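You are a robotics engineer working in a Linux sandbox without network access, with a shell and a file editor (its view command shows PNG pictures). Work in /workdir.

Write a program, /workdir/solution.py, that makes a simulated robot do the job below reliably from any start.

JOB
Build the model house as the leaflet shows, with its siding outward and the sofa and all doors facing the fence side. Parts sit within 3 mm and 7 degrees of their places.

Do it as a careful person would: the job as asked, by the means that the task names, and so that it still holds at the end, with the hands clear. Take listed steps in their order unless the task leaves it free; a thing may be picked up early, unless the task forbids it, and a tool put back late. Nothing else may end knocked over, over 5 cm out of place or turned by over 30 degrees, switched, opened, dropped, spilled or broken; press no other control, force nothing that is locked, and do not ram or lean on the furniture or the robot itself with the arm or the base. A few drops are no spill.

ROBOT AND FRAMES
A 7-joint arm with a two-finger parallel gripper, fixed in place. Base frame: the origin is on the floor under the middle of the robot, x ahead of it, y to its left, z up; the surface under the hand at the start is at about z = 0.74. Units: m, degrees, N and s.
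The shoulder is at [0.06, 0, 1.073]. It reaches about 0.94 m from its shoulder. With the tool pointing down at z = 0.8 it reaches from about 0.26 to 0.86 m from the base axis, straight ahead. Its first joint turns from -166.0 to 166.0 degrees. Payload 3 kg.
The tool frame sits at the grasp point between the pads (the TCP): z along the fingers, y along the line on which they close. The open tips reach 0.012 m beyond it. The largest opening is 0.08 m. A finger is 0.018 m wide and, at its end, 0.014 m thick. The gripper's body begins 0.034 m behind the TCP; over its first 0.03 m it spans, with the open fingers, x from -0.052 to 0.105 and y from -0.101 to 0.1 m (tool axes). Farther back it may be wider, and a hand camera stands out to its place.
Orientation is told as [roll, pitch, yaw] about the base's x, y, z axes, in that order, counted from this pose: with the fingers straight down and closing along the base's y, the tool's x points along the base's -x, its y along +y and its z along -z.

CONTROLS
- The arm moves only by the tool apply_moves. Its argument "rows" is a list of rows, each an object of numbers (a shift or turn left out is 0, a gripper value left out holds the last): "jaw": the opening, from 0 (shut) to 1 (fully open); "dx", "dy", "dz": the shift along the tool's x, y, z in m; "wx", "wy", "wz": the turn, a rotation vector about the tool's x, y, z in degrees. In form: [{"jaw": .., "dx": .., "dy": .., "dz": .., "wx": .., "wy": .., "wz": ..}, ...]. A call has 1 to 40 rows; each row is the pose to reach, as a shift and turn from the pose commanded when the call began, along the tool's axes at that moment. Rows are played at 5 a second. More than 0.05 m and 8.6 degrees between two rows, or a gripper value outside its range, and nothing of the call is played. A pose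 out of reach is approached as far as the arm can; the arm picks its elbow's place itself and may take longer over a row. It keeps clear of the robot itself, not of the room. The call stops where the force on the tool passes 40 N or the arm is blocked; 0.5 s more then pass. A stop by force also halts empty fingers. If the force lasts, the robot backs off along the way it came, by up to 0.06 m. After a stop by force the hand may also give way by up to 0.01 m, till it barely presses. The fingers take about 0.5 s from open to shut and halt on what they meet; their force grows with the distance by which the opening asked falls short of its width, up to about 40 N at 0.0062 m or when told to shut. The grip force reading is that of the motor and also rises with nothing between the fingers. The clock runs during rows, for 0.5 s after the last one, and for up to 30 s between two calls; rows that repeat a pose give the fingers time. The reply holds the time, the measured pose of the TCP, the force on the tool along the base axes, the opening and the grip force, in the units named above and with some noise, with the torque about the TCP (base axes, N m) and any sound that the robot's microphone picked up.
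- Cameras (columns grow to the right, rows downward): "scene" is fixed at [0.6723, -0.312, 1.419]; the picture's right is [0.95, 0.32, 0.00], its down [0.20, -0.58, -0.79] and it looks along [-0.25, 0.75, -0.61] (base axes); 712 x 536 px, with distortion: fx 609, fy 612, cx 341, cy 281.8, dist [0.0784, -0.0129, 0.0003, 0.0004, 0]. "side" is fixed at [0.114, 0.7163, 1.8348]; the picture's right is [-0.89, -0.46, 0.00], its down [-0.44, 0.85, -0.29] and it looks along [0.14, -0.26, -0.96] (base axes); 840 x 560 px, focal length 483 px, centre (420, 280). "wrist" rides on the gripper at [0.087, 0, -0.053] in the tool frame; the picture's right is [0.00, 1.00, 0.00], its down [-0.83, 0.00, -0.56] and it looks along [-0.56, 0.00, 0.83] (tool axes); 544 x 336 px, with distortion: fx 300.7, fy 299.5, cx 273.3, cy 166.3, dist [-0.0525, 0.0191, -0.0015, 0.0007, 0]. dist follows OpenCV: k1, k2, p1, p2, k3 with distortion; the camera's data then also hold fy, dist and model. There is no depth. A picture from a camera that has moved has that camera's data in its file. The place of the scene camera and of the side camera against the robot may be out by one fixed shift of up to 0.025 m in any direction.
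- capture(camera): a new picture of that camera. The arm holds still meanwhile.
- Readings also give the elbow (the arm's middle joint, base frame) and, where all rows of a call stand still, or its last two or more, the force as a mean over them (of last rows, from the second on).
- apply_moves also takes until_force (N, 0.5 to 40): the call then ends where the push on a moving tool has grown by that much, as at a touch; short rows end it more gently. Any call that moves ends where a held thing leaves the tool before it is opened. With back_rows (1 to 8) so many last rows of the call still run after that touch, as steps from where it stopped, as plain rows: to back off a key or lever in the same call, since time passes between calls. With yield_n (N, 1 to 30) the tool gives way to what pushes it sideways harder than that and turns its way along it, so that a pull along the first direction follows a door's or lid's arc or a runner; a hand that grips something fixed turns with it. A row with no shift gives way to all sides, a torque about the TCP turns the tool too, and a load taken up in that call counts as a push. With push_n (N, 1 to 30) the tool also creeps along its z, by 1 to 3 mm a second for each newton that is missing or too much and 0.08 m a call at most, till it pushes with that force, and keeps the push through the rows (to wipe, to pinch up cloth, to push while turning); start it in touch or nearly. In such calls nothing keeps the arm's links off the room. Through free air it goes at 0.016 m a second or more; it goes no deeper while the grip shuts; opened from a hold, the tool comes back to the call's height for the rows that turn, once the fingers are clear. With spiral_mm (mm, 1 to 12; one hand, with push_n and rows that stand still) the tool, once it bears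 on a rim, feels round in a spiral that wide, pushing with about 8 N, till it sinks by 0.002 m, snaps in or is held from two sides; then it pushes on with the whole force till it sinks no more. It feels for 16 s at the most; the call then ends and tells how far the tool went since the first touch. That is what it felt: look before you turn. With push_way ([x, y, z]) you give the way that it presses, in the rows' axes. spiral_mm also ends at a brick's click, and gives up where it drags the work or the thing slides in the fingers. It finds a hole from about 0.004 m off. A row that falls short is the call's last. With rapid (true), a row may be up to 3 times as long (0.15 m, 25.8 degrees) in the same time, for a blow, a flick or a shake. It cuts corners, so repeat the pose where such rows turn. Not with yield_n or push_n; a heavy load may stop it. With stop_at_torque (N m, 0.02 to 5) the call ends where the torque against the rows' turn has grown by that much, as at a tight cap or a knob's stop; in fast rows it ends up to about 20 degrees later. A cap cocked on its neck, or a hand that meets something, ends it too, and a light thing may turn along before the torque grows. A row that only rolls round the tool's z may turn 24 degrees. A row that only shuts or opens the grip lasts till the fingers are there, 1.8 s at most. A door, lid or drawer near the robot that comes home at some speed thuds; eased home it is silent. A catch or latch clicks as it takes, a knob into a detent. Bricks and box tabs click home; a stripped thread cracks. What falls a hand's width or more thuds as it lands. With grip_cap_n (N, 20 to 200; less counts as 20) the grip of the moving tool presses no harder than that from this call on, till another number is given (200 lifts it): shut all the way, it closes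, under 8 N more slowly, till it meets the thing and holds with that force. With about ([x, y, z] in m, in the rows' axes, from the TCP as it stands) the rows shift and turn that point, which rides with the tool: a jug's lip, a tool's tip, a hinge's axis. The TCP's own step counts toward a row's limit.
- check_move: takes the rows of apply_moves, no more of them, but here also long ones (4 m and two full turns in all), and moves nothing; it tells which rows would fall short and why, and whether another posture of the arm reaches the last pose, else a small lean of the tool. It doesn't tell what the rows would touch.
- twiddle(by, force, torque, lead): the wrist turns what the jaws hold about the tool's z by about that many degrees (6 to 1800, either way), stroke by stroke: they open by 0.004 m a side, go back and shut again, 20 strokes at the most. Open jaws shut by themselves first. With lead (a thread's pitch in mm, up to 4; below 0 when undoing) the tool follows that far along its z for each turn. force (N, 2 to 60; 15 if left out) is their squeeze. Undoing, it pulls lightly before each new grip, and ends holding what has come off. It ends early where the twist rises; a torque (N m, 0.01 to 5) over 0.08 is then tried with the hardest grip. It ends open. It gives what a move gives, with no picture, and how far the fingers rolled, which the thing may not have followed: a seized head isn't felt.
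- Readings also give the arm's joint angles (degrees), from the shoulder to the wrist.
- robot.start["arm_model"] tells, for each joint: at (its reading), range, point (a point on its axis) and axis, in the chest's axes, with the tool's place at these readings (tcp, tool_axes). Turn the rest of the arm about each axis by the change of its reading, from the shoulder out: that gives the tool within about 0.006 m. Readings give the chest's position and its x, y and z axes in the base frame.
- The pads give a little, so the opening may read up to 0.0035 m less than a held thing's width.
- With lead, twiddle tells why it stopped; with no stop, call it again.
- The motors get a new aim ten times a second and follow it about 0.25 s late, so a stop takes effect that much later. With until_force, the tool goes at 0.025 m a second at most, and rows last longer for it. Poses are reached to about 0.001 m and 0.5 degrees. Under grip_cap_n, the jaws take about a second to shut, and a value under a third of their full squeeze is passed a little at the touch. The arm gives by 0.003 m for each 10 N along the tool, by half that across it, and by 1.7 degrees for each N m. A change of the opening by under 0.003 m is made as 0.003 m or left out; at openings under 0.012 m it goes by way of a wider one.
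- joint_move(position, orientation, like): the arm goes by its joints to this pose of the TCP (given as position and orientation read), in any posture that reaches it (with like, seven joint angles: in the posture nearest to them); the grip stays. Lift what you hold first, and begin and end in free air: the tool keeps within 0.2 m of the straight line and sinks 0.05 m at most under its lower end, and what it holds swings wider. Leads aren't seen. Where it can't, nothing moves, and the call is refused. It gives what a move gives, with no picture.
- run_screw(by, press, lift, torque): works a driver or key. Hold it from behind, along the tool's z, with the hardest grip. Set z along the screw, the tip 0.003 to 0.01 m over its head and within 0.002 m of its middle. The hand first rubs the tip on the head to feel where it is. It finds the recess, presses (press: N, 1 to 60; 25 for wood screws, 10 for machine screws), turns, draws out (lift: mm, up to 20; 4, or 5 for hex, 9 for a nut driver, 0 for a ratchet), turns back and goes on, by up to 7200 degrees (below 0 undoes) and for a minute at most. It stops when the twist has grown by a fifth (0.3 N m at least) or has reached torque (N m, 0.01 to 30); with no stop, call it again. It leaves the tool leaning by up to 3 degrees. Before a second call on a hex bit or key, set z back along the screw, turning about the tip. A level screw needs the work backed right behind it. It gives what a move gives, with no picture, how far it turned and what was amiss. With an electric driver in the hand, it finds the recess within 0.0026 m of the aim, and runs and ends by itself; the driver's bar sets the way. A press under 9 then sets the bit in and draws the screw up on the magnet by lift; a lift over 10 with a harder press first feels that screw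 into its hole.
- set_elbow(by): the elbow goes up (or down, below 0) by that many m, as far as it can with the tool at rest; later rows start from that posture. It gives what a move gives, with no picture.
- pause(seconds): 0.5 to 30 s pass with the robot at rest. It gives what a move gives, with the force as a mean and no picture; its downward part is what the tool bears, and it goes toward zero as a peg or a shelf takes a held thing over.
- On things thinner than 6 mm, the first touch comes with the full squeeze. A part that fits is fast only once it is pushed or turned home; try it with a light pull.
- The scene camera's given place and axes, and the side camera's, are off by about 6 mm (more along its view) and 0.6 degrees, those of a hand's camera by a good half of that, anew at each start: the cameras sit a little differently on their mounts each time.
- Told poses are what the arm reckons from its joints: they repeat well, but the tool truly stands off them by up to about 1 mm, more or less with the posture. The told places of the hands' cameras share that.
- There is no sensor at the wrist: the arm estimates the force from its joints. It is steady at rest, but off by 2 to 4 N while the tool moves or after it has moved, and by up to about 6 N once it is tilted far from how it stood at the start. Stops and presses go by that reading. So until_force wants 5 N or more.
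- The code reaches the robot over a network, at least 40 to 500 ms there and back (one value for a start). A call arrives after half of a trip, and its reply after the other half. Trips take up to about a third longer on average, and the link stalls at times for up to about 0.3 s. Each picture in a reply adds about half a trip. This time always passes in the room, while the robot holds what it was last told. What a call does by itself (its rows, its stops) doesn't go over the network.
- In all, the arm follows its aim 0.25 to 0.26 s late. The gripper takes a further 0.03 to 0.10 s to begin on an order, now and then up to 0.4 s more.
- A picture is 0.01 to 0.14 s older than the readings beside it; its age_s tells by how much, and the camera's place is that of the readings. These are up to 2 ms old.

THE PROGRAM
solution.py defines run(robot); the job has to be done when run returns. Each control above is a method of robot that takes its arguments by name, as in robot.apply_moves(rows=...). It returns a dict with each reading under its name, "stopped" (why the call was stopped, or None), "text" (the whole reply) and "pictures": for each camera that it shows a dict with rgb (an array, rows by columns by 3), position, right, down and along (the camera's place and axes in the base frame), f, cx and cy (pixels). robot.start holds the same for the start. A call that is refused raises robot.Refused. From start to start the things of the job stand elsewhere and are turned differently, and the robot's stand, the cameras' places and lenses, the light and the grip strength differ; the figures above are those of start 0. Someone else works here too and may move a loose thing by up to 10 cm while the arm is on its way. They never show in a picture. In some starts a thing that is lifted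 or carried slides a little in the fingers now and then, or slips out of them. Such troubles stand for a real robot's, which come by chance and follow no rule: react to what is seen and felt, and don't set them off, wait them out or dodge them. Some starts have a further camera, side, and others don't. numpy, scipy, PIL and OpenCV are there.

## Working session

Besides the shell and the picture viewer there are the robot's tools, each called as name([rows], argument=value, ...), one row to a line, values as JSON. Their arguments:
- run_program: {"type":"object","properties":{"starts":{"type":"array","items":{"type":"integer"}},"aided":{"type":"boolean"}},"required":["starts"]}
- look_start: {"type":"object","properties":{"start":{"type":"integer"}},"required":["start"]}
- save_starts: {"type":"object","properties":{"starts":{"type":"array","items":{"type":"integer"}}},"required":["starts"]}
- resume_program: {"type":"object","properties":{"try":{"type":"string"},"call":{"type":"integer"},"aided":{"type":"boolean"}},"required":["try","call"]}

Start 0 reads:
t: 0.0
position: [0.3941, 0.3981, 1.0043]
orientation: [0.0, -0.1, 0.0]
ft_force: [0.0, 0.0, 0.0]
moment: [0.0, 0.0, 0.0]
grip_width: 0.08
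gripper_force: 0.0
joint angles: [49.8, -0.2, 0.2, 129.4, -0.1, 50.8, 50.2]
elbow: [0.1121, 0.0618, 1.3889]
chest position: [-0.0, 0.0001, 1.0728]
chest axes: [[1.0, -0.0002, 0.0], [0.0002, 1.0, 0.0], [0.0, 0.0, 1.0]]
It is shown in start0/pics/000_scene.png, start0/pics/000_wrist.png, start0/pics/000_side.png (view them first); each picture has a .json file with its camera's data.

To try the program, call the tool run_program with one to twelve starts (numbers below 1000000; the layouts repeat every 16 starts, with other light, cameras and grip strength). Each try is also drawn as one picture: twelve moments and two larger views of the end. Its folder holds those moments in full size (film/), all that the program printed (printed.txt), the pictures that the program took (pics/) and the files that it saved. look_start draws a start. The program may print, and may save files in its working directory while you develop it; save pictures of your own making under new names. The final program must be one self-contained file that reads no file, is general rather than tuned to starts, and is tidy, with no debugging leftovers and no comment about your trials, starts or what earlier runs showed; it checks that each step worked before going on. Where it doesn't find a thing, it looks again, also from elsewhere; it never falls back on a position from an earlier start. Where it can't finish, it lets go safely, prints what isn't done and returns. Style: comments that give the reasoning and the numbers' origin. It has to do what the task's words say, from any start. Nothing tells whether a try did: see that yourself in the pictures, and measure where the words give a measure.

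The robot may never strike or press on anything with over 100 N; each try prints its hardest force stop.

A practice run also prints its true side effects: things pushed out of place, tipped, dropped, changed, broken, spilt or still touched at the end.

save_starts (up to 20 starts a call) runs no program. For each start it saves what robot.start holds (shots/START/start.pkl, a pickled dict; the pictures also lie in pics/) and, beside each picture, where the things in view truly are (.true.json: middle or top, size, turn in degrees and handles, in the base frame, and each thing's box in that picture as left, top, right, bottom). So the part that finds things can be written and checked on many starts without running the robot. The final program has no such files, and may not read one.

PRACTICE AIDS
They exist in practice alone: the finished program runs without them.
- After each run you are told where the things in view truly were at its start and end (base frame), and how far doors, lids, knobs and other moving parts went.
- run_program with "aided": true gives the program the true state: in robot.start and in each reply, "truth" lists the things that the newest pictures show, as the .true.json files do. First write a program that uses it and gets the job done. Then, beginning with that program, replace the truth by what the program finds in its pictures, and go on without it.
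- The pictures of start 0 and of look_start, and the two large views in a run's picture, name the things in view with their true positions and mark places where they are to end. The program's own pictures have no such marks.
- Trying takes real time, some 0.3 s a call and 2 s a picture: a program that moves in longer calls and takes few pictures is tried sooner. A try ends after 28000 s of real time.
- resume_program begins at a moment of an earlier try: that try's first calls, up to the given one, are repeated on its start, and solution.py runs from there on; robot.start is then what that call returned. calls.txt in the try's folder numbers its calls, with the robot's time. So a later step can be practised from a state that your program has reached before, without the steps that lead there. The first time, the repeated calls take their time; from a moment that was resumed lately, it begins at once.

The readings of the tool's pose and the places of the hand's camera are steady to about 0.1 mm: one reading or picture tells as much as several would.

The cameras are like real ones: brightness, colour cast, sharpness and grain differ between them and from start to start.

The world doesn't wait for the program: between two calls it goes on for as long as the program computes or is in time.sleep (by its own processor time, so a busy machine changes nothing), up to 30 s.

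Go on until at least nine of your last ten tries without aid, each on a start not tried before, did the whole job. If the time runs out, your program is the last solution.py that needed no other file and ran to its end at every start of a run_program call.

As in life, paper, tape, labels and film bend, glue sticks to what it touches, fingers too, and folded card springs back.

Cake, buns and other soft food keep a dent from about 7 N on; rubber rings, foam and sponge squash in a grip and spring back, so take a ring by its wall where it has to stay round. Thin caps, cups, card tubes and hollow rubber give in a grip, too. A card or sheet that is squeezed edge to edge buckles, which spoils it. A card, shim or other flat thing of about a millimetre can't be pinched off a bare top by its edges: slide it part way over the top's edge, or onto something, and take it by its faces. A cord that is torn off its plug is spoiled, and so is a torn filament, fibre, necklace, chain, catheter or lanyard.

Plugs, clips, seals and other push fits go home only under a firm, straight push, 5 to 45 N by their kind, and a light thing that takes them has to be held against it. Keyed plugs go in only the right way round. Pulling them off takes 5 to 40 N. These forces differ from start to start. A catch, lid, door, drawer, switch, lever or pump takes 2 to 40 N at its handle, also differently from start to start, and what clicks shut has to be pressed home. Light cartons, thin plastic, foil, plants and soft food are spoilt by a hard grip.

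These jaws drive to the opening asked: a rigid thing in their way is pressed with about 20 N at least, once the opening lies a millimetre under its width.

```bash
cd /workdir; ls -laR . | head -50; nproc; free -g; python3 -V; python3 -c "import cv2, numpy, scipy; print(cv2.__version__, numpy.__version__, scipy.__version__)"
```

```text
.:
total 16
drwxr-xr-x  4 agent agent 4096 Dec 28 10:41 .
drwxr-xr-x 22 root  root  4096 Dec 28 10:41 ..
drwxr-xr-x  2 agent agent 4096 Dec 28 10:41 pics
drwxr-xr-x  3 agent agent 4096 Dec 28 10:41 start0

./pics:
total 8
drwxr-xr-x 2 agent agent 4096 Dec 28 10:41 .
drwxr-xr-x 4 agent agent 4096 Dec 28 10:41 ..

./start0:
total 12
drwxr-xr-x 3 agent agent 4096 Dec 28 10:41 .
drwxr-xr-x 4 agent agent 4096 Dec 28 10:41 ..
drwxr-xr-x 2 agent agent 4096 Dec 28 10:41 pics

./start0/pics:
total 1580
drwxr-xr-x 2 agent agent   4096 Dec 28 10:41 .
drwxr-xr-x 3 agent agent   4096 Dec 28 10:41 ..
-rw-r--r-- 1 agent agent    274 Jan  1  1970 000_scene.json
-rw-r--r-- 1 agent agent 581474 Jan  1  1970 000_scene.png
-rw-r--r-- 1 agent agent    197 Jan  1  1970 000_side.json
-rw-r--r-- 1 agent agent 754625 Jan  1  1970 000_side.png
-rw-r--r-- 1 agent agent    273 Jan  1  1970 000_wrist.json
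-rw-r--r-- 1 agent agent 254838 Jan  1  1970 000_wrist.png
2
               total        used        free      shared  buff/cache   available
Mem:               3           0           3           0           0           3
Swap:              0           0           0
Python 3.13.15
4.12.0 2.3.5 1.16.1
```

View /workdir/start0/pics/000_scene.png

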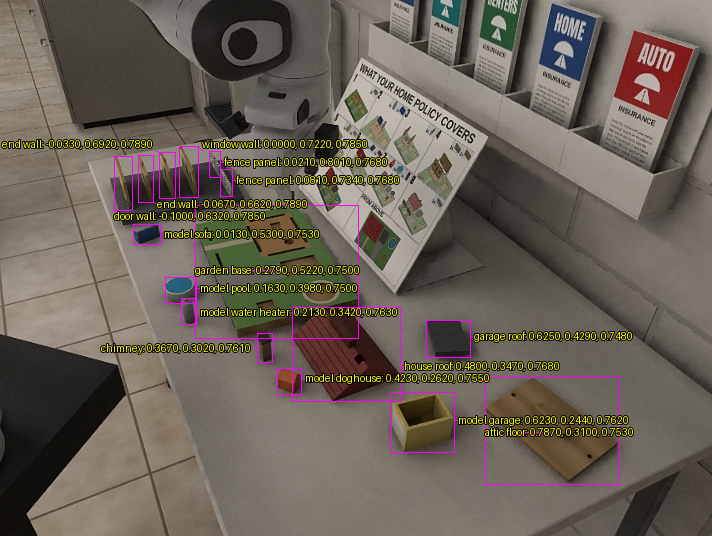

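View /workdir/start0/pics/000_wrist.png

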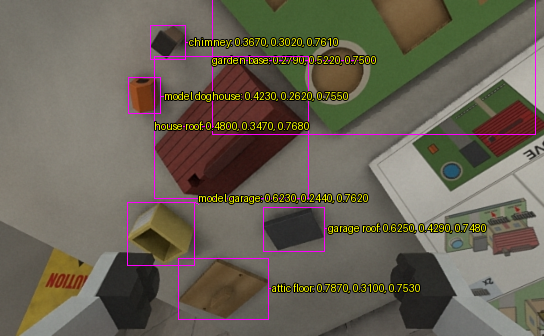

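View /workdir/start0/pics/000_side.png

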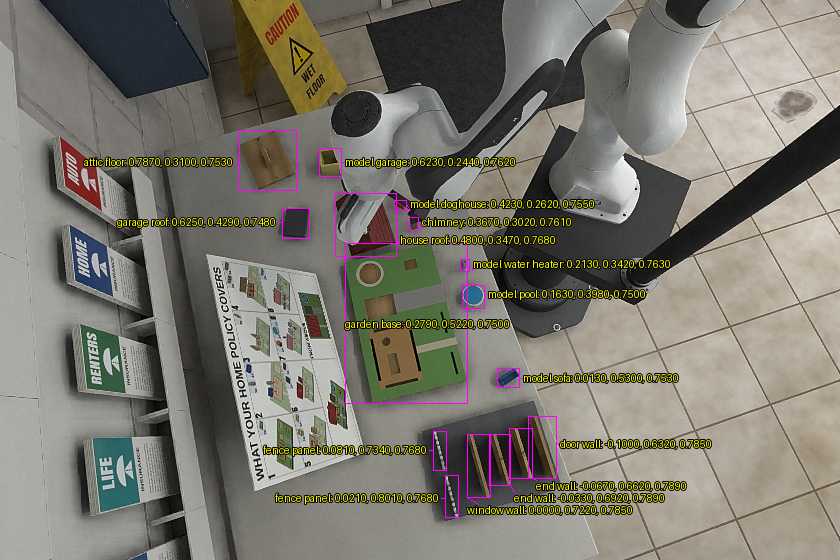

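save_starts(starts=[0,1,2,3,4,5,6,7,8,9,10,11,12,13,14,15])

```text
shots/0: start.pkl, pics/000_scene.true.json, pics/000_wrist.true.json, pics/000_side.true.json
shots/1: start.pkl, pics/000_scene.true.json, pics/000_wrist.true.json, pics/000_side.true.json
shots/2: start.pkl, pics/000_scene.true.json, pics/000_wrist.true.json, pics/000_side.true.json
shots/3: start.pkl, pics/000_scene.true.json, pics/000_wrist.true.json, pics/000_side.true.json
shots/4: start.pkl, pics/000_scene.true.json, pics/000_wrist.true.json, pics/000_side.true.json
shots/5: start.pkl, pics/000_scene.true.json, pics/000_wrist.true.json, pics/000_side.true.json
shots/6: start.pkl, pics/000_scene.true.json, pics/000_wrist.true.json, pics/000_side.true.json
shots/7: start.pkl, pics/000_scene.true.json, pics/000_wrist.true.json, pics/000_side.true.json
shots/8: start.pkl, pics/000_scene.true.json, pics/000_wrist.true.json, pics/000_side.true.json
shots/9: start.pkl, pics/000_scene.true.json, pics/000_wrist.true.json, pics/000_side.true.json
shots/10: start.pkl, pics/000_scene.true.json, pics/000_wrist.true.json, pics/000_side.true.json
shots/11: start.pkl, pics/000_scene.true.json, pics/000_wrist.true.json, pics/000_side.true.json
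shots/12: start.pkl, pics/000_scene.true.json, pics/000_wrist.true.json, pics/000_side.true.json
shots/13: start.pkl, pics/000_scene.true.json, pics/000_wrist.true.json, pics/000_side.true.json
shots/14: start.pkl, pics/000_scene.true.json, pics/000_wrist.true.json, pics/000_side.true.json
shots/15: start.pkl, pics/000_scene.true.json, pics/000_wrist.true.json, pics/000_side.true.json
```

```bash
cd /workdir; cat start0/pics/*.json; ls -R shots | head -40
```

```text
{"position": [0.6723, -0.312, 1.419], "right": [0.9466, 0.3225, 0.0], "down": [0.1975, -0.5798, -0.7904], "along": [-0.2549, 0.7482, -0.6125], "f": 609.0, "cx": 341.0, "cy": 281.8, "fy": 612.0, "dist": [0.0784, -0.0129, 0.0003, 0.0004, 0], "model": "radial", "age_s": 0.043}{"position": [0.114, 0.7163, 1.8348], "right": [-0.8864, -0.4629, 0.0], "down": [-0.4424, 0.8472, -0.2942], "along": [0.1362, -0.2608, -0.9557], "f": 483.2, "cx": 420.0, "cy": 280.0, "age_s": 0.04}{"position": [0.3064, 0.3977, 1.057], "right": [0.0013, 1.0, 0.0011], "down": [0.8261, -0.0017, 0.5635], "along": [0.5635, 0.0002, -0.8261], "f": 300.7, "cx": 273.3, "cy": 166.3, "fy": 299.5, "dist": [-0.0525, 0.0191, -0.0015, 0.0007, 0], "model": "radial", "age_s": 0.042}shots:
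0
1
10
11
12
13
14
15
2
3
4
5
6
7
8
9

shots/0:
pics
start.pkl

shots/0/pics:
000_scene.json
000_scene.png
000_scene.true.json
000_side.json
000_side.png
000_side.true.json
000_wrist.json
000_wrist.png
000_wrist.true.json

shots/1:
pics
start.pkl

shots/1/pics:
000_scene.json
000_scene.png
```

```bash
cd /workdir; cat shots/0/pics/000_side.true.json; echo; python3 -c "
import pickle
d=pickle.load(open('shots/0/start.pkl','rb'))
for k,v in d.items():
    if k=='pictures':
        for c,p in v.items(): print(c,{a:(b if a!='rgb' else b.shape) for a,b in p.items()})
    else: print(k,v)
"
```

```text
{"time_s": 0.0, "things": [{"name": "garden base", "centre": [0.279, 0.522, 0.75], "size": [0.33, 0.21, 0.02], "yaw": -49.0, "tilt": 0, "foot_top_z": [0.74, 0.76], "box": [345, 243, 467, 403]}, {"name": "end wall", "centre": [-0.067, 0.662, 0.789], "size": [0.096, 0.006, 0.078], "yaw": -48.0, "tilt": 0, "foot_top_z": [0.75, 0.827], "box": [509, 428, 532, 478]}, {"name": "end wall", "centre": [-0.033, 0.692, 0.789], "size": [0.096, 0.006, 0.078], "yaw": -48.0, "tilt": 0, "foot_top_z": [0.75, 0.827], "box": [489, 434, 510, 485]}, {"name": "window wall", "centre": [0.0, 0.722, 0.785], "size": [0.119, 0.006, 0.07], "yaw": -48.0, "tilt": 0, "foot_top_z": [0.75, 0.82], "box": [467, 434, 490, 497]}, {"name": "door wall", "centre": [-0.1, 0.632, 0.785], "size": [0.119, 0.006, 0.07], "yaw": -48.0, "tilt": 0, "foot_top_z": [0.75, 0.82], "box": [528, 416, 556, 478]}, {"name": "fence panel", "centre": [0.021, 0.801, 0.768], "size": [0.076, 0.005, 0.036], "yaw": -48.0, "tilt": 0, "foot_top_z": [0.75, 0.786], "box": [445, 475, 458, 517]}, {"name": "fence panel", "centre": [0.081, 0.734, 0.768], "size": [0.076, 0.005, 0.036], "yaw": -48.0, "tilt": 0, "foot_top_z": [0.75, 0.786], "box": [433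, 431, 446, 470]}, {"name": "model sofa", "centre": [0.013, 0.53, 0.753], "size": [0.044, 0.02, 0.026], "yaw": -120.0, "tilt": 0, "foot_top_z": [0.74, 0.766], "box": [497, 368, 519, 387]}, {"name": "model water heater", "centre": [0.213, 0.342, 0.763], "size": [0.018, 0.018, 0.047], "yaw": 147.0, "tilt": 0, "foot_top_z": [0.74, 0.787], "box": [460, 259, 469, 271]}, {"name": "attic floor", "centre": [0.787, 0.31, 0.753], "size": [0.14, 0.1, 0.026], "yaw": -36.0, "tilt": 0, "foot_top_z": [0.74, 0.766], "box": [239, 130, 296, 190]}, {"name": "house roof", "centre": [0.48, 0.347, 0.768], "size": [0.15, 0.112, 0.056], "yaw": -44.0, "tilt": 0, "foot_top_z": [0.74, 0.796], "box": [335, 193, 396, 256]}, {"name": "chimney", "centre": [0.367, 0.302, 0.761], "size": [0.017, 0.017, 0.043], "yaw": 49.0, "tilt": 0, "foot_top_z": [0.74, 0.783], "box": [409, 217, 418, 230]}, {"name": "model garage", "centre": [0.623, 0.244, 0.762], "size": [0.048, 0.066, 0.044], "yaw": -53.0, "tilt": 0, "foot_top_z": [0.74, 0.784], "box": [319, 148, 341, 176]}, {"name": "garage roof", "centre": [0.625, 0.429, 0.748], "size": [0.054, 0.072, 0.017], "yaw": -157.0, "tilt": 0, "foot_top_z": [0.74, 0.757], "box": [282, 208, 309, 238]}, {"name": "model pool", "centre": [0.163, 0.398, 0.75], "size": [0.05, 0.05, 0.02], "yaw": 86.0, "tilt": 0, "foot_top_z": [0.74, 0.76], "box": [462, 285, 484, 308]}, {"name": "model doghouse", "centre": [0.423, 0.262, 0.755], "size": [0.022, 0.028, 0.03], "yaw": -95.0, "tilt": 0, "foot_top_z": [0.74, 0.77], "box": [394, 200, 406, 210]}]}
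stopped None
text t: 0.0
position: [0.3941, 0.3981, 1.0043]
orientation: [0.0, -0.1, 0.0]
ft_force: [0.0, 0.0, 0.0]
moment: [0.0, 0.0, 0.0]
grip_width: 0.08
gripper_force: 0.0
joint angles: [49.8, -0.2, 0.2, 129.4, -0.1, 50.8, 50.2]
elbow: [0.1121, 0.0618, 1.3889]
chest position: [-0.0, 0.0001, 1.0728]
chest axes: [[1.0, -0.0002, 0.0], [0.0002, 1.0, 0.0], [0.0, 0.0, 1.0]]
t 0.0
position [0.3941, 0.3981, 1.0043]
orientation [0.0, -0.1, 0.0]
ft_force [0.0, 0.0, 0.0]
moment [0.0, 0.0, 0.0]
grip_width 0.08
gripper_force 0.0
joint angles [49.8, -0.2, 0.2, 129.4, -0.1, 50.8, 50.2]
elbow [0.1121, 0.0618, 1.3889]
chest position [-0.0, 0.0001, 1.0728]
chest axes [[1.0, -0.0002, 0.0], [0.0002, 1.0, 0.0], [0.0, 0.0, 1.0]]
scene {'position': array([ 0.6723, -0.312 ,  1.419 ]), 'right': array([0.9466, 0.3225, 0.    ]), 'down': array([ 0.1975, -0.5798, -0.7904]), 'along': array([-0.2549,  0.7482, -0.6125]), 'f': 609.0, 'cx': 341.0, 'cy': 281.8, 'fy': 612.0, 'dist': array([ 0.0784, -0.0129,  0.0003,  0.0004,  0.    ]), 'model': 'radial', 'age_s': 0.043, 'rgb': (536, 712, 3)}
wrist {'position': array([0.3064, 0.3977, 1.057 ]), 'right': array([0.0013, 1.    , 0.0011]), 'down': array([ 0.8261, -0.0017,  0.5635]), 'along': array([ 5.635e-01,  2.000e-04, -8.261e-01]), 'f': 300.7, 'cx': 273.3, 'cy': 166.3, 'fy': 299.5, 'dist': array([-0.0525,  0.0191, -0.0015,  0.0007,  0.    ]), 'model': 'radial', 'age_s': 0.042, 'rgb': (336, 544, 3)}
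side {'position': array([0.114 , 0.7163, 1.8348]), 'right': array([-0.8864, -0.4629,  0.    ]), 'down': array([-0.4424,  0.8472, -0.2942]), 'along': array([ 0.1362, -0.2608, -0.9557]), 'f': 483.2, 'cx': 420.0, 'cy': 280.0, 'age_s': 0.04, 'rgb': (560, 840, 3)}
arm_model {'at': [49.82, -0.23, 0.22, 129.36, -0.14, 50.79, 50.15], 'range': [[-164.0, 164.0], [-99.0, 99.0], [-164.0, 164.0], [6.0, 174.0], [-164.0, 164.0], [-33.0, 179.0], [-209.0, 119.0]], 'point': [[0.06, 0.0, 0.0], [0.06, 0.0, 0.0], [0.0592, -0.001, 0.316], [0.1122, 0.0623, 0.3163], [0.3369, 0.3305, 0.138], [0.3369, 0.3305, 0.138], [0.3936, 0.398, 0.0311]], 'axis': [[0.0, 0.0, 1.0], [-0.764, 0.6452, 0.0], [-0.0026, -0.003, 1.0], [-0.7665, 0.6422, 0.0], [0.4982, 0.5946, -0.6311], [-0.7675, 0.641, -0.0019], [0.0023, -0.0002, -1.0]], 'slides': [False, False, False, False, False, False, False], 'tcp': [0.3938, 0.398, -0.0689], 'tool_axes': [[-1.0, 0.0004, -0.0023], [0.0004, 1.0, -0.0002], [0.0023, -0.0002, -1.0]]}
```

```bash
cd /workdir; python3 -c "
import pickle,cv2,numpy as np
for cam in ['scene','side','wrist']:
  for g in range(4):
    ims=[]
    for s in range(g*4,g*4+4):
        d=pickle.load(open(f'shots/{s}/start.pkl','rb'))
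        if cam in d['pictures']:
            p=d['pictures'][cam]; im=p['rgb'][:,:,::-1]
            print(s,cam,im.shape,p['position'],p['f'],p['along'], d['position'])
        else: im=np.zeros((10,10,3),np.uint8)
        c=np.zeros((600,900,3),np.uint8); h,w=im.shape[:2]; c[:min(h,600),:min(w,900)]=im[:600,:900]
        cv2.putText(c,str(s),(10,30),0,1,(0,255,255),2)
        ims.append(c)
    cv2.imwrite(f'/tmp/m_{cam}_{g}.png',np.vstack([np.hstack(ims[:2]),np.hstack(ims[2:])]))
"
```

```text
0 scene (536, 712, 3) [ 0.6723 -0.312   1.419 ] 609.0 [-0.2549  0.7482 -0.6125] [0.3941, 0.3981, 1.0043]
1 scene (536, 712, 3) [-0.9604  0.6621  2.0631] 734.4 [ 0.7453 -0.1447 -0.6508] [0.4226, 0.0389, 1.0025]
2 scene (536, 712, 3) [-0.4384  0.6228  1.4755] 586.0 [ 0.7349 -0.1702 -0.6565] [0.4261, 0.1538, 0.9834]
3 scene (536, 712, 3) [ 0.4429 -0.3346  1.9073] 732.1 [ 0.0054  0.589  -0.8081] [0.0544, 0.5416, 1.0888]
4 scene (536, 712, 3) [-0.3858  0.6762  1.5149] 653.4 [ 0.6604 -0.2644 -0.7028] [0.3049, 0.4098, 1.0424]
5 scene (536, 712, 3) [0.5382 0.51   1.6573] 685.6 [-0.0275 -0.5855 -0.8102] [0.3836, -0.243, 1.0581]
6 scene (536, 712, 3) [ 0.1275 -0.3952  1.5108] 560.2 [ 0.3595  0.5437 -0.7584] [0.4842, 0.2071, 1.0694]
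7 scene (536, 712, 3) [ 0.6768 -0.3305  1.407 ] 539.3 [-0.2938  0.6915 -0.6599] [0.2251, 0.4991, 1.0793]
8 scene (536, 712, 3) [ 0.365  -0.2081  1.5813] 613.5 [-0.008   0.642  -0.7667] [0.0007, 0.3945, 1.0553]
9 scene (536, 712, 3) [0.0712 0.6795 1.6031] 584.8 [ 0.3926 -0.4793 -0.785 ] [0.4514, -0.1781, 1.0064]
10 scene (536, 712, 3) [0.0366 0.6034 1.5746] 506.5 [ 0.4309 -0.4961 -0.7538] [0.4455, -0.1929, 1.0768]
11 scene (536, 712, 3) [-0.0859 -0.9435  1.5777] 734.4 [ 0.4773  0.683  -0.5529] [0.4381, 0.2077, 1.038]
12 scene (536, 712, 3) [ 0.4366 -0.8998  1.9631] 734.4 [-0.0749  0.762  -0.6433] [0.0226, 0.4021, 1.0397]
13 scene (536, 712, 3) [-0.4882  0.4418  1.5758] 728.1 [ 0.7415  0.0344 -0.6701] [0.4151, 0.1289, 1.071]
14 scene (536, 712, 3) [0.1957 0.7439 1.633 ] 493.6 [ 0.3341 -0.4849 -0.8083] [0.4541, -0.0514, 0.988]
15 scene (536, 712, 3) [ 0.7871 -0.252   1.3597] 512.7 [-0.3681  0.7045 -0.6069] [0.1513, 0.3647, 1.0568]
0 side (560, 840, 3) [0.114  0.7163 1.8348] 483.2 [ 0.1362 -0.2608 -0.9557] [0.3941, 0.3981, 1.0043]
1 side (560, 840, 3) [-0.0022  0.3712  1.8519] 522.1 [ 0.3512  0.0367 -0.9356] [0.4226, 0.0389, 1.0025]
2 side (560, 840, 3) [0.2909 0.6524 1.851 ] 689.4 [-0.036  -0.1927 -0.9806] [0.4261, 0.1538, 0.9834]
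3 side (560, 840, 3) [0.1321 0.207  1.7651] 657.0 [ 0.3041  0.2513 -0.9189] [0.0544, 0.5416, 1.0888]
4 side (560, 840, 3) [0.2825 0.1015 1.8458] 461.5 [ 0.0103  0.19   -0.9817] [0.3049, 0.4098, 1.0424]
5 side (560, 840, 3) [0.2656 0.1547 2.2015] 769.3 [ 0.1642 -0.2185 -0.9619] [0.3836, -0.243, 1.0581]
6 side (560, 840, 3) [0.0083 0.1595 2.1102] 769.3 [ 0.3784  0.0537 -0.9241] [0.4842, 0.2071, 1.0694]
7 side (560, 840, 3) [0.1426 0.3024 1.8272] 620.2 [ 0.1773  0.0689 -0.9817] [0.2251, 0.4991, 1.0793]
8 side (560, 840, 3) [0.3158 0.4902 1.8317] 668.2 [-0.0388 -0.0814 -0.9959] [0.0007, 0.3945, 1.0553]
9 side (560, 840, 3) [0.6843 0.3222 1.8256] 603.9 [-0.1777 -0.1323 -0.9751] [0.4514, -0.1781, 1.0064]
10 side (560, 840, 3) [0.6173 0.2862 1.8293] 597.6 [-0.1317 -0.1647 -0.9775] [0.4455, -0.1929, 1.0768]
11 side (560, 840, 3) [ 0.0821 -0.0935  2.1857] 769.3 [ 0.2677  0.0906 -0.9592] [0.4381, 0.2077, 1.038]
12 side (560, 840, 3) [0.0252 0.281  1.8234] 624.1 [ 0.253   0.1139 -0.9607] [0.0226, 0.4021, 1.0397]
13 side (560, 840, 3) [-0.085   0.1116  2.211 ] 769.3 [ 0.2871  0.1975 -0.9373] [0.4151, 0.1289, 1.071]
14 side (560, 840, 3) [0.2147 0.1831 1.8007] 683.9 [ 0.2711  0.031  -0.962 ] [0.4541, -0.0514, 0.988]
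15 side (560, 840, 3) [-6.0000e-04  3.7760e-01  1.7698e+00] 546.1 [ 0.3726  0.0615 -0.926 ] [0.1513, 0.3647, 1.0568]
0 wrist (336, 544, 3) [0.3064 0.3977 1.057 ] 300.7 [ 5.635e-01  2.000e-04 -8.261e-01] [0.3941, 0.3981, 1.0043]
1 wrist (336, 544, 3) [0.3363 0.038  1.0553] 300.7 [ 0.5635  0.0023 -0.8261] [0.4226, 0.0389, 1.0025]
2 wrist (336, 544, 3) [0.3392 0.155  1.0364] 300.7 [ 0.5624 -0.0009 -0.8269] [0.4261, 0.1538, 0.9834]
3 wrist (336, 544, 3) [-0.0328  0.5428  1.1421] 300.7 [ 5.602e-01  7.000e-04 -8.283e-01] [0.0544, 0.5416, 1.0888]
4 wrist (336, 544, 3) [0.2177 0.4108 1.0955] 300.7 [ 0.5617  0.0011 -0.8273] [0.3049, 0.4098, 1.0424]
5 wrist (336, 544, 3) [ 0.2969 -0.242   1.1111] 300.7 [ 5.615e-01  7.000e-04 -8.275e-01] [0.3836, -0.243, 1.0581]
6 wrist (336, 544, 3) [0.398  0.2075 1.1224] 300.7 [ 5.629e-01 -1.000e-04 -8.265e-01] [0.4842, 0.2071, 1.0694]
7 wrist (336, 544, 3) [0.1395 0.4989 1.1324] 300.7 [ 5.627e-01  1.000e-04 -8.267e-01] [0.2251, 0.4991, 1.0793]
8 wrist (336, 544, 3) [-0.0863  0.3937  1.1083] 300.7 [ 5.598e-01 -8.000e-04 -8.286e-01] [0.0007, 0.3945, 1.0553]
9 wrist (336, 544, 3) [ 0.3641 -0.1777  1.0597] 300.7 [ 5.629e-01  2.000e-04 -8.265e-01] [0.4514, -0.1781, 1.0064]
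10 wrist (336, 544, 3) [ 0.3579 -0.1932  1.1297] 300.7 [ 5.635e-01 -8.000e-04 -8.261e-01] [0.4455, -0.1929, 1.0768]
11 wrist (336, 544, 3) [0.3522 0.2073 1.0912] 300.7 [ 0.5625 -0.003  -0.8268] [0.4381, 0.2077, 1.038]
12 wrist (336, 544, 3) [-0.0643  0.4027  1.0929] 300.7 [ 0.562   0.0013 -0.8271] [0.0226, 0.4021, 1.0397]
13 wrist (336, 544, 3) [0.3275 0.1285 1.1243] 300.7 [ 0.5618  0.002  -0.8272] [0.4151, 0.1289, 1.071]
14 wrist (336, 544, 3) [ 0.3672 -0.0519  1.041 ] 300.7 [ 5.633e-01  1.000e-04 -8.262e-01] [0.4541, -0.0514, 0.988]
15 wrist (336, 544, 3) [0.0646 0.3637 1.1098] 300.7 [ 5.613e-01 -5.000e-04 -8.276e-01] [0.1513, 0.3647, 1.0568]
```

View /tmp/m_scene_0.png

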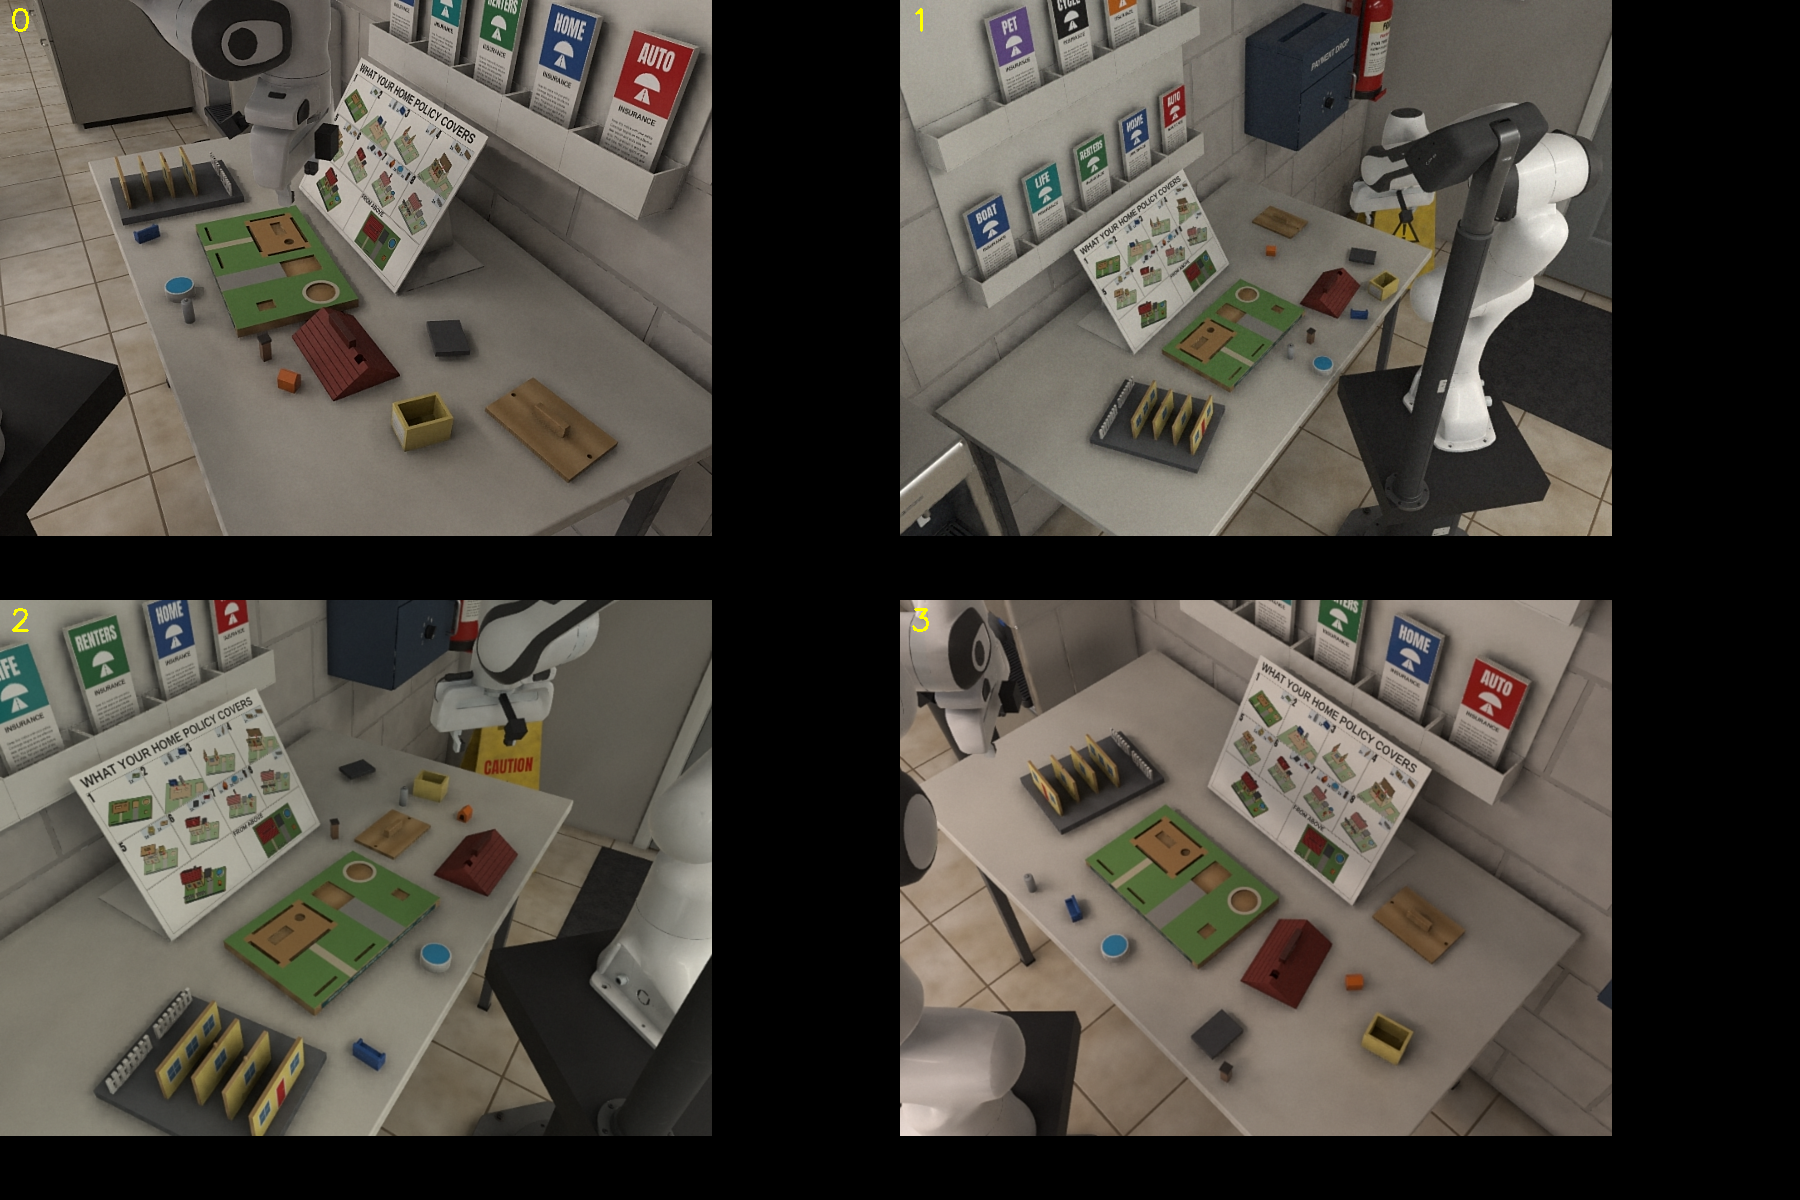

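View /tmp/m_side_0.png

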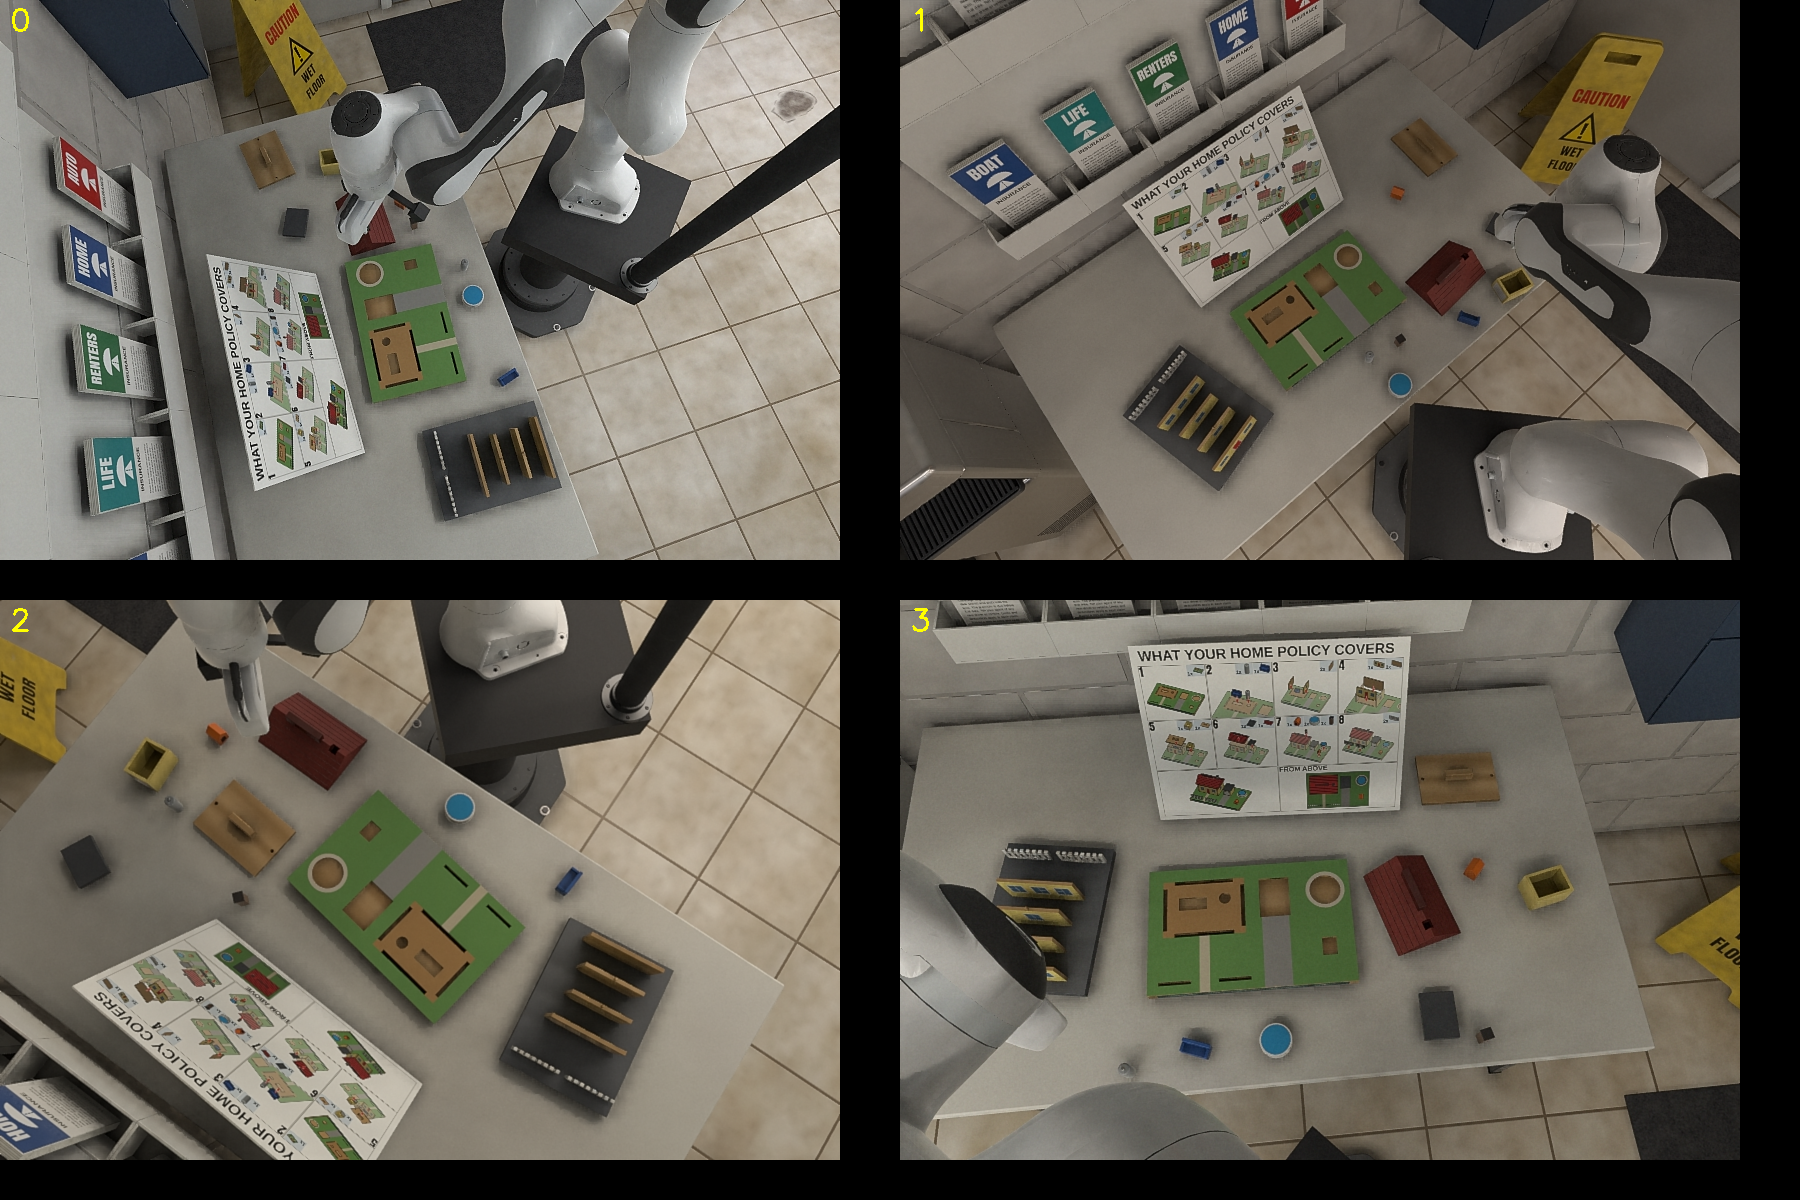

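```bash
cd /workdir; cat > lay.py <<'E'
import json,numpy as np,cv2,pickle
def truth(s):
    out={}
    for cam in ['side','scene','wrist']:
        try: t=json.load(open(f'shots/{s}/pics/000_{cam}.true.json'))['things']
        except FileNotFoundError: continue
        for a in t: out[(a['name'],tuple(a['centre']))]=a
    return list(out.values())
if __name__=='__main__':
  tiles=[]
  for s in range(16):
    T=truth(s)
    im=np.full((450,450,3),255,np.uint8)
    P=lambda x,y:(int(225-(y-0.25)*300),int(350-x*300))
    for r in (0.26,0.86): cv2.circle(im,P(0,0),int(r*300),(200,200,200))
    print('start',s,len(T))
    for a in T:
        c=np.array(a['centre'][:2]);y=np.radians(a['yaw']);R=np.array([[np.cos(y),-np.sin(y)],[np.sin(y),np.cos(y)]])
        pts=np.array([P(*(c+R@(np.array(a['size'][:2])/2*k))) for k in [(1,1),(1,-1),(-1,-1),(-1,1)]])
        cv2.polylines(im,[pts],True,(0,0,0))
        cv2.putText(im,a['name'].replace('model ','')[:5],P(*c),0,0.3,(0,0,255))
        if s<2 or a['name']=='garden base': print('  ',a['name'],a['centre'],a['size'],a['yaw'],a['foot_top_z'],'r=%.2f'%np.hypot(*c))
    rs=[np.hypot(*a['centre'][:2]) for a in T]; print('   r',min(rs),max(rs))
    cv2.putText(im,str(s),(10,30),0,1,(255,0,0),2)
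    tiles.append(im)
  cv2.imwrite('/tmp/lay.png',np.vstack([np.hstack(tiles[i*4:i*4+4]) for i in range(4)]))
E
python3 lay.py
```

```text
start 0 16
   garden base [0.279, 0.522, 0.75] [0.33, 0.21, 0.02] -49.0 [0.74, 0.76] r=0.59
   end wall [-0.067, 0.662, 0.789] [0.096, 0.006, 0.078] -48.0 [0.75, 0.827] r=0.67
   end wall [-0.033, 0.692, 0.789] [0.096, 0.006, 0.078] -48.0 [0.75, 0.827] r=0.69
   window wall [0.0, 0.722, 0.785] [0.119, 0.006, 0.07] -48.0 [0.75, 0.82] r=0.72
   door wall [-0.1, 0.632, 0.785] [0.119, 0.006, 0.07] -48.0 [0.75, 0.82] r=0.64
   fence panel [0.021, 0.801, 0.768] [0.076, 0.005, 0.036] -48.0 [0.75, 0.786] r=0.80
   fence panel [0.081, 0.734, 0.768] [0.076, 0.005, 0.036] -48.0 [0.75, 0.786] r=0.74
   model sofa [0.013, 0.53, 0.753] [0.044, 0.02, 0.026] -120.0 [0.74, 0.766] r=0.53
   model water heater [0.213, 0.342, 0.763] [0.018, 0.018, 0.047] 147.0 [0.74, 0.787] r=0.40
   attic floor [0.787, 0.31, 0.753] [0.14, 0.1, 0.026] -36.0 [0.74, 0.766] r=0.85
   house roof [0.48, 0.347, 0.768] [0.15, 0.112, 0.056] -44.0 [0.74, 0.796] r=0.59
   chimney [0.367, 0.302, 0.761] [0.017, 0.017, 0.043] 49.0 [0.74, 0.783] r=0.48
   model garage [0.623, 0.244, 0.762] [0.048, 0.066, 0.044] -53.0 [0.74, 0.784] r=0.67
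   garage roof [0.625, 0.429, 0.748] [0.054, 0.072, 0.017] -157.0 [0.74, 0.757] r=0.76
   model pool [0.163, 0.398, 0.75] [0.05, 0.05, 0.02] 86.0 [0.74, 0.76] r=0.43
   model doghouse [0.423, 0.262, 0.755] [0.022, 0.028, 0.03] -95.0 [0.74, 0.77] r=0.50
   r 0.40290569616226574 0.8458540063155108
start 1 16
   garden base [0.348, 0.436, 0.75] [0.33, 0.21, 0.02] -47.0 [0.74, 0.76] r=0.56
   end wall [0.064, 0.606, 0.789] [0.096, 0.006, 0.078] -29.0 [0.75, 0.827] r=0.61
   end wall [0.086, 0.646, 0.789] [0.096, 0.006, 0.078] -29.0 [0.75, 0.827] r=0.65
   window wall [0.108, 0.685, 0.785] [0.119, 0.006, 0.07] -29.0 [0.75, 0.82] r=0.69
   door wall [0.042, 0.567, 0.785] [0.119, 0.006, 0.07] -29.0 [0.75, 0.82] r=0.57
   fence panel [0.102, 0.766, 0.768] [0.076, 0.005, 0.036] -29.0 [0.75, 0.786] r=0.77
   fence panel [0.18, 0.723, 0.768] [0.076, 0.005, 0.036] -29.0 [0.75, 0.786] r=0.75
   model sofa [0.354, 0.107, 0.753] [0.044, 0.02, 0.026] 75.0 [0.74, 0.766] r=0.37
   model water heater [0.245, 0.318, 0.763] [0.018, 0.018, 0.047] 59.0 [0.74, 0.787] r=0.40
   attic floor [0.794, 0.217, 0.753] [0.14, 0.1, 0.026] 44.0 [0.74, 0.766] r=0.82
   house roof [0.449, 0.157, 0.768] [0.15, 0.112, 0.056] -41.0 [0.74, 0.796] r=0.48
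   chimney [0.286, 0.256, 0.761] [0.017, 0.017, 0.043] 37.0 [0.74, 0.783] r=0.38
   model garage [0.437, 0.014, 0.762] [0.048, 0.066, 0.044] -149.0 [0.74, 0.784] r=0.44
   garage roof [0.581, 0.025, 0.748] [0.054, 0.072, 0.017] 154.0 [0.74, 0.757] r=0.58
   model pool [0.194, 0.25, 0.75] [0.05, 0.05, 0.02] -113.0 [0.74, 0.76] r=0.32
   model doghouse [0.652, 0.277, 0.755] [0.022, 0.028, 0.03] 163.0 [0.74, 0.77] r=0.71
   r 0.3164427278355437 0.8231190679361037
start 2 16
   garden base [0.275, 0.456, 0.75] [0.33, 0.21, 0.02] -55.0 [0.74, 0.76] r=0.53
   r 0.3528540774881311 0.8288914283547635
start 3 16
   garden base [0.333, 0.487, 0.75] [0.33, 0.21, 0.02] -46.0 [0.74, 0.76] r=0.59
   r 0.4021653888638355 0.876092460873851
start 4 16
   garden base [0.369, 0.486, 0.75] [0.33, 0.21, 0.02] -44.0 [0.74, 0.76] r=0.61
   r 0.4286723690652338 0.7997462097440663
start 5 16
   garden base [0.557, -0.172, 0.75] [0.33, 0.21, 0.02] -136.0 [0.74, 0.76] r=0.58
   r 0.2711180554666177 0.8601424300660908
start 6 16
   garden base [0.56, 0.282, 0.75] [0.33, 0.21, 0.02] 89.0 [0.74, 0.76] r=0.63
   r 0.3628456972323084 0.890676709025222
start 7 16
   garden base [0.356, 0.479, 0.75] [0.33, 0.21, 0.02] -44.0 [0.74, 0.76] r=0.60
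   r 0.3694008662686107 0.7763407756906756
start 8 16
   garden base [0.292, 0.506, 0.75] [0.33, 0.21, 0.02] -45.0 [0.74, 0.76] r=0.58
   r 0.3367565886512096 0.8315437450910205
start 9 16
   garden base [0.5, 0.178, 0.75] [0.33, 0.21, 0.02] 94.0 [0.74, 0.76] r=0.53
   r 0.2970269348055829 0.8496599319727863
start 10 16
   garden base [0.487, 0.083, 0.75] [0.33, 0.21, 0.02] -77.0 [0.74, 0.76] r=0.49
   r 0.2835930182497447 0.7419029586138607
start 11 16
   garden base [0.559, 0.143, 0.75] [0.33, 0.21, 0.02] -84.0 [0.74, 0.76] r=0.58
   r 0.3879188059375312 0.8691150671804051
start 12 16
   garden base [0.272, 0.536, 0.75] [0.33, 0.21, 0.02] -47.0 [0.74, 0.76] r=0.60
   r 0.38560342322131946 0.8494668916444007
start 13 16
   garden base [0.305, 0.425, 0.75] [0.33, 0.21, 0.02] -45.0 [0.74, 0.76] r=0.52
   r 0.3363762774037432 0.830451684326066
start 14 16
   garden base [0.522, 0.267, 0.75] [0.33, 0.21, 0.02] -89.0 [0.74, 0.76] r=0.59
   r 0.35512392203285886 0.890959033850603
start 15 16
   garden base [0.345, 0.455, 0.75] [0.33, 0.21, 0.02] -49.0 [0.74, 0.76] r=0.57
   r 0.34535778549208934 0.8213221049016032
```

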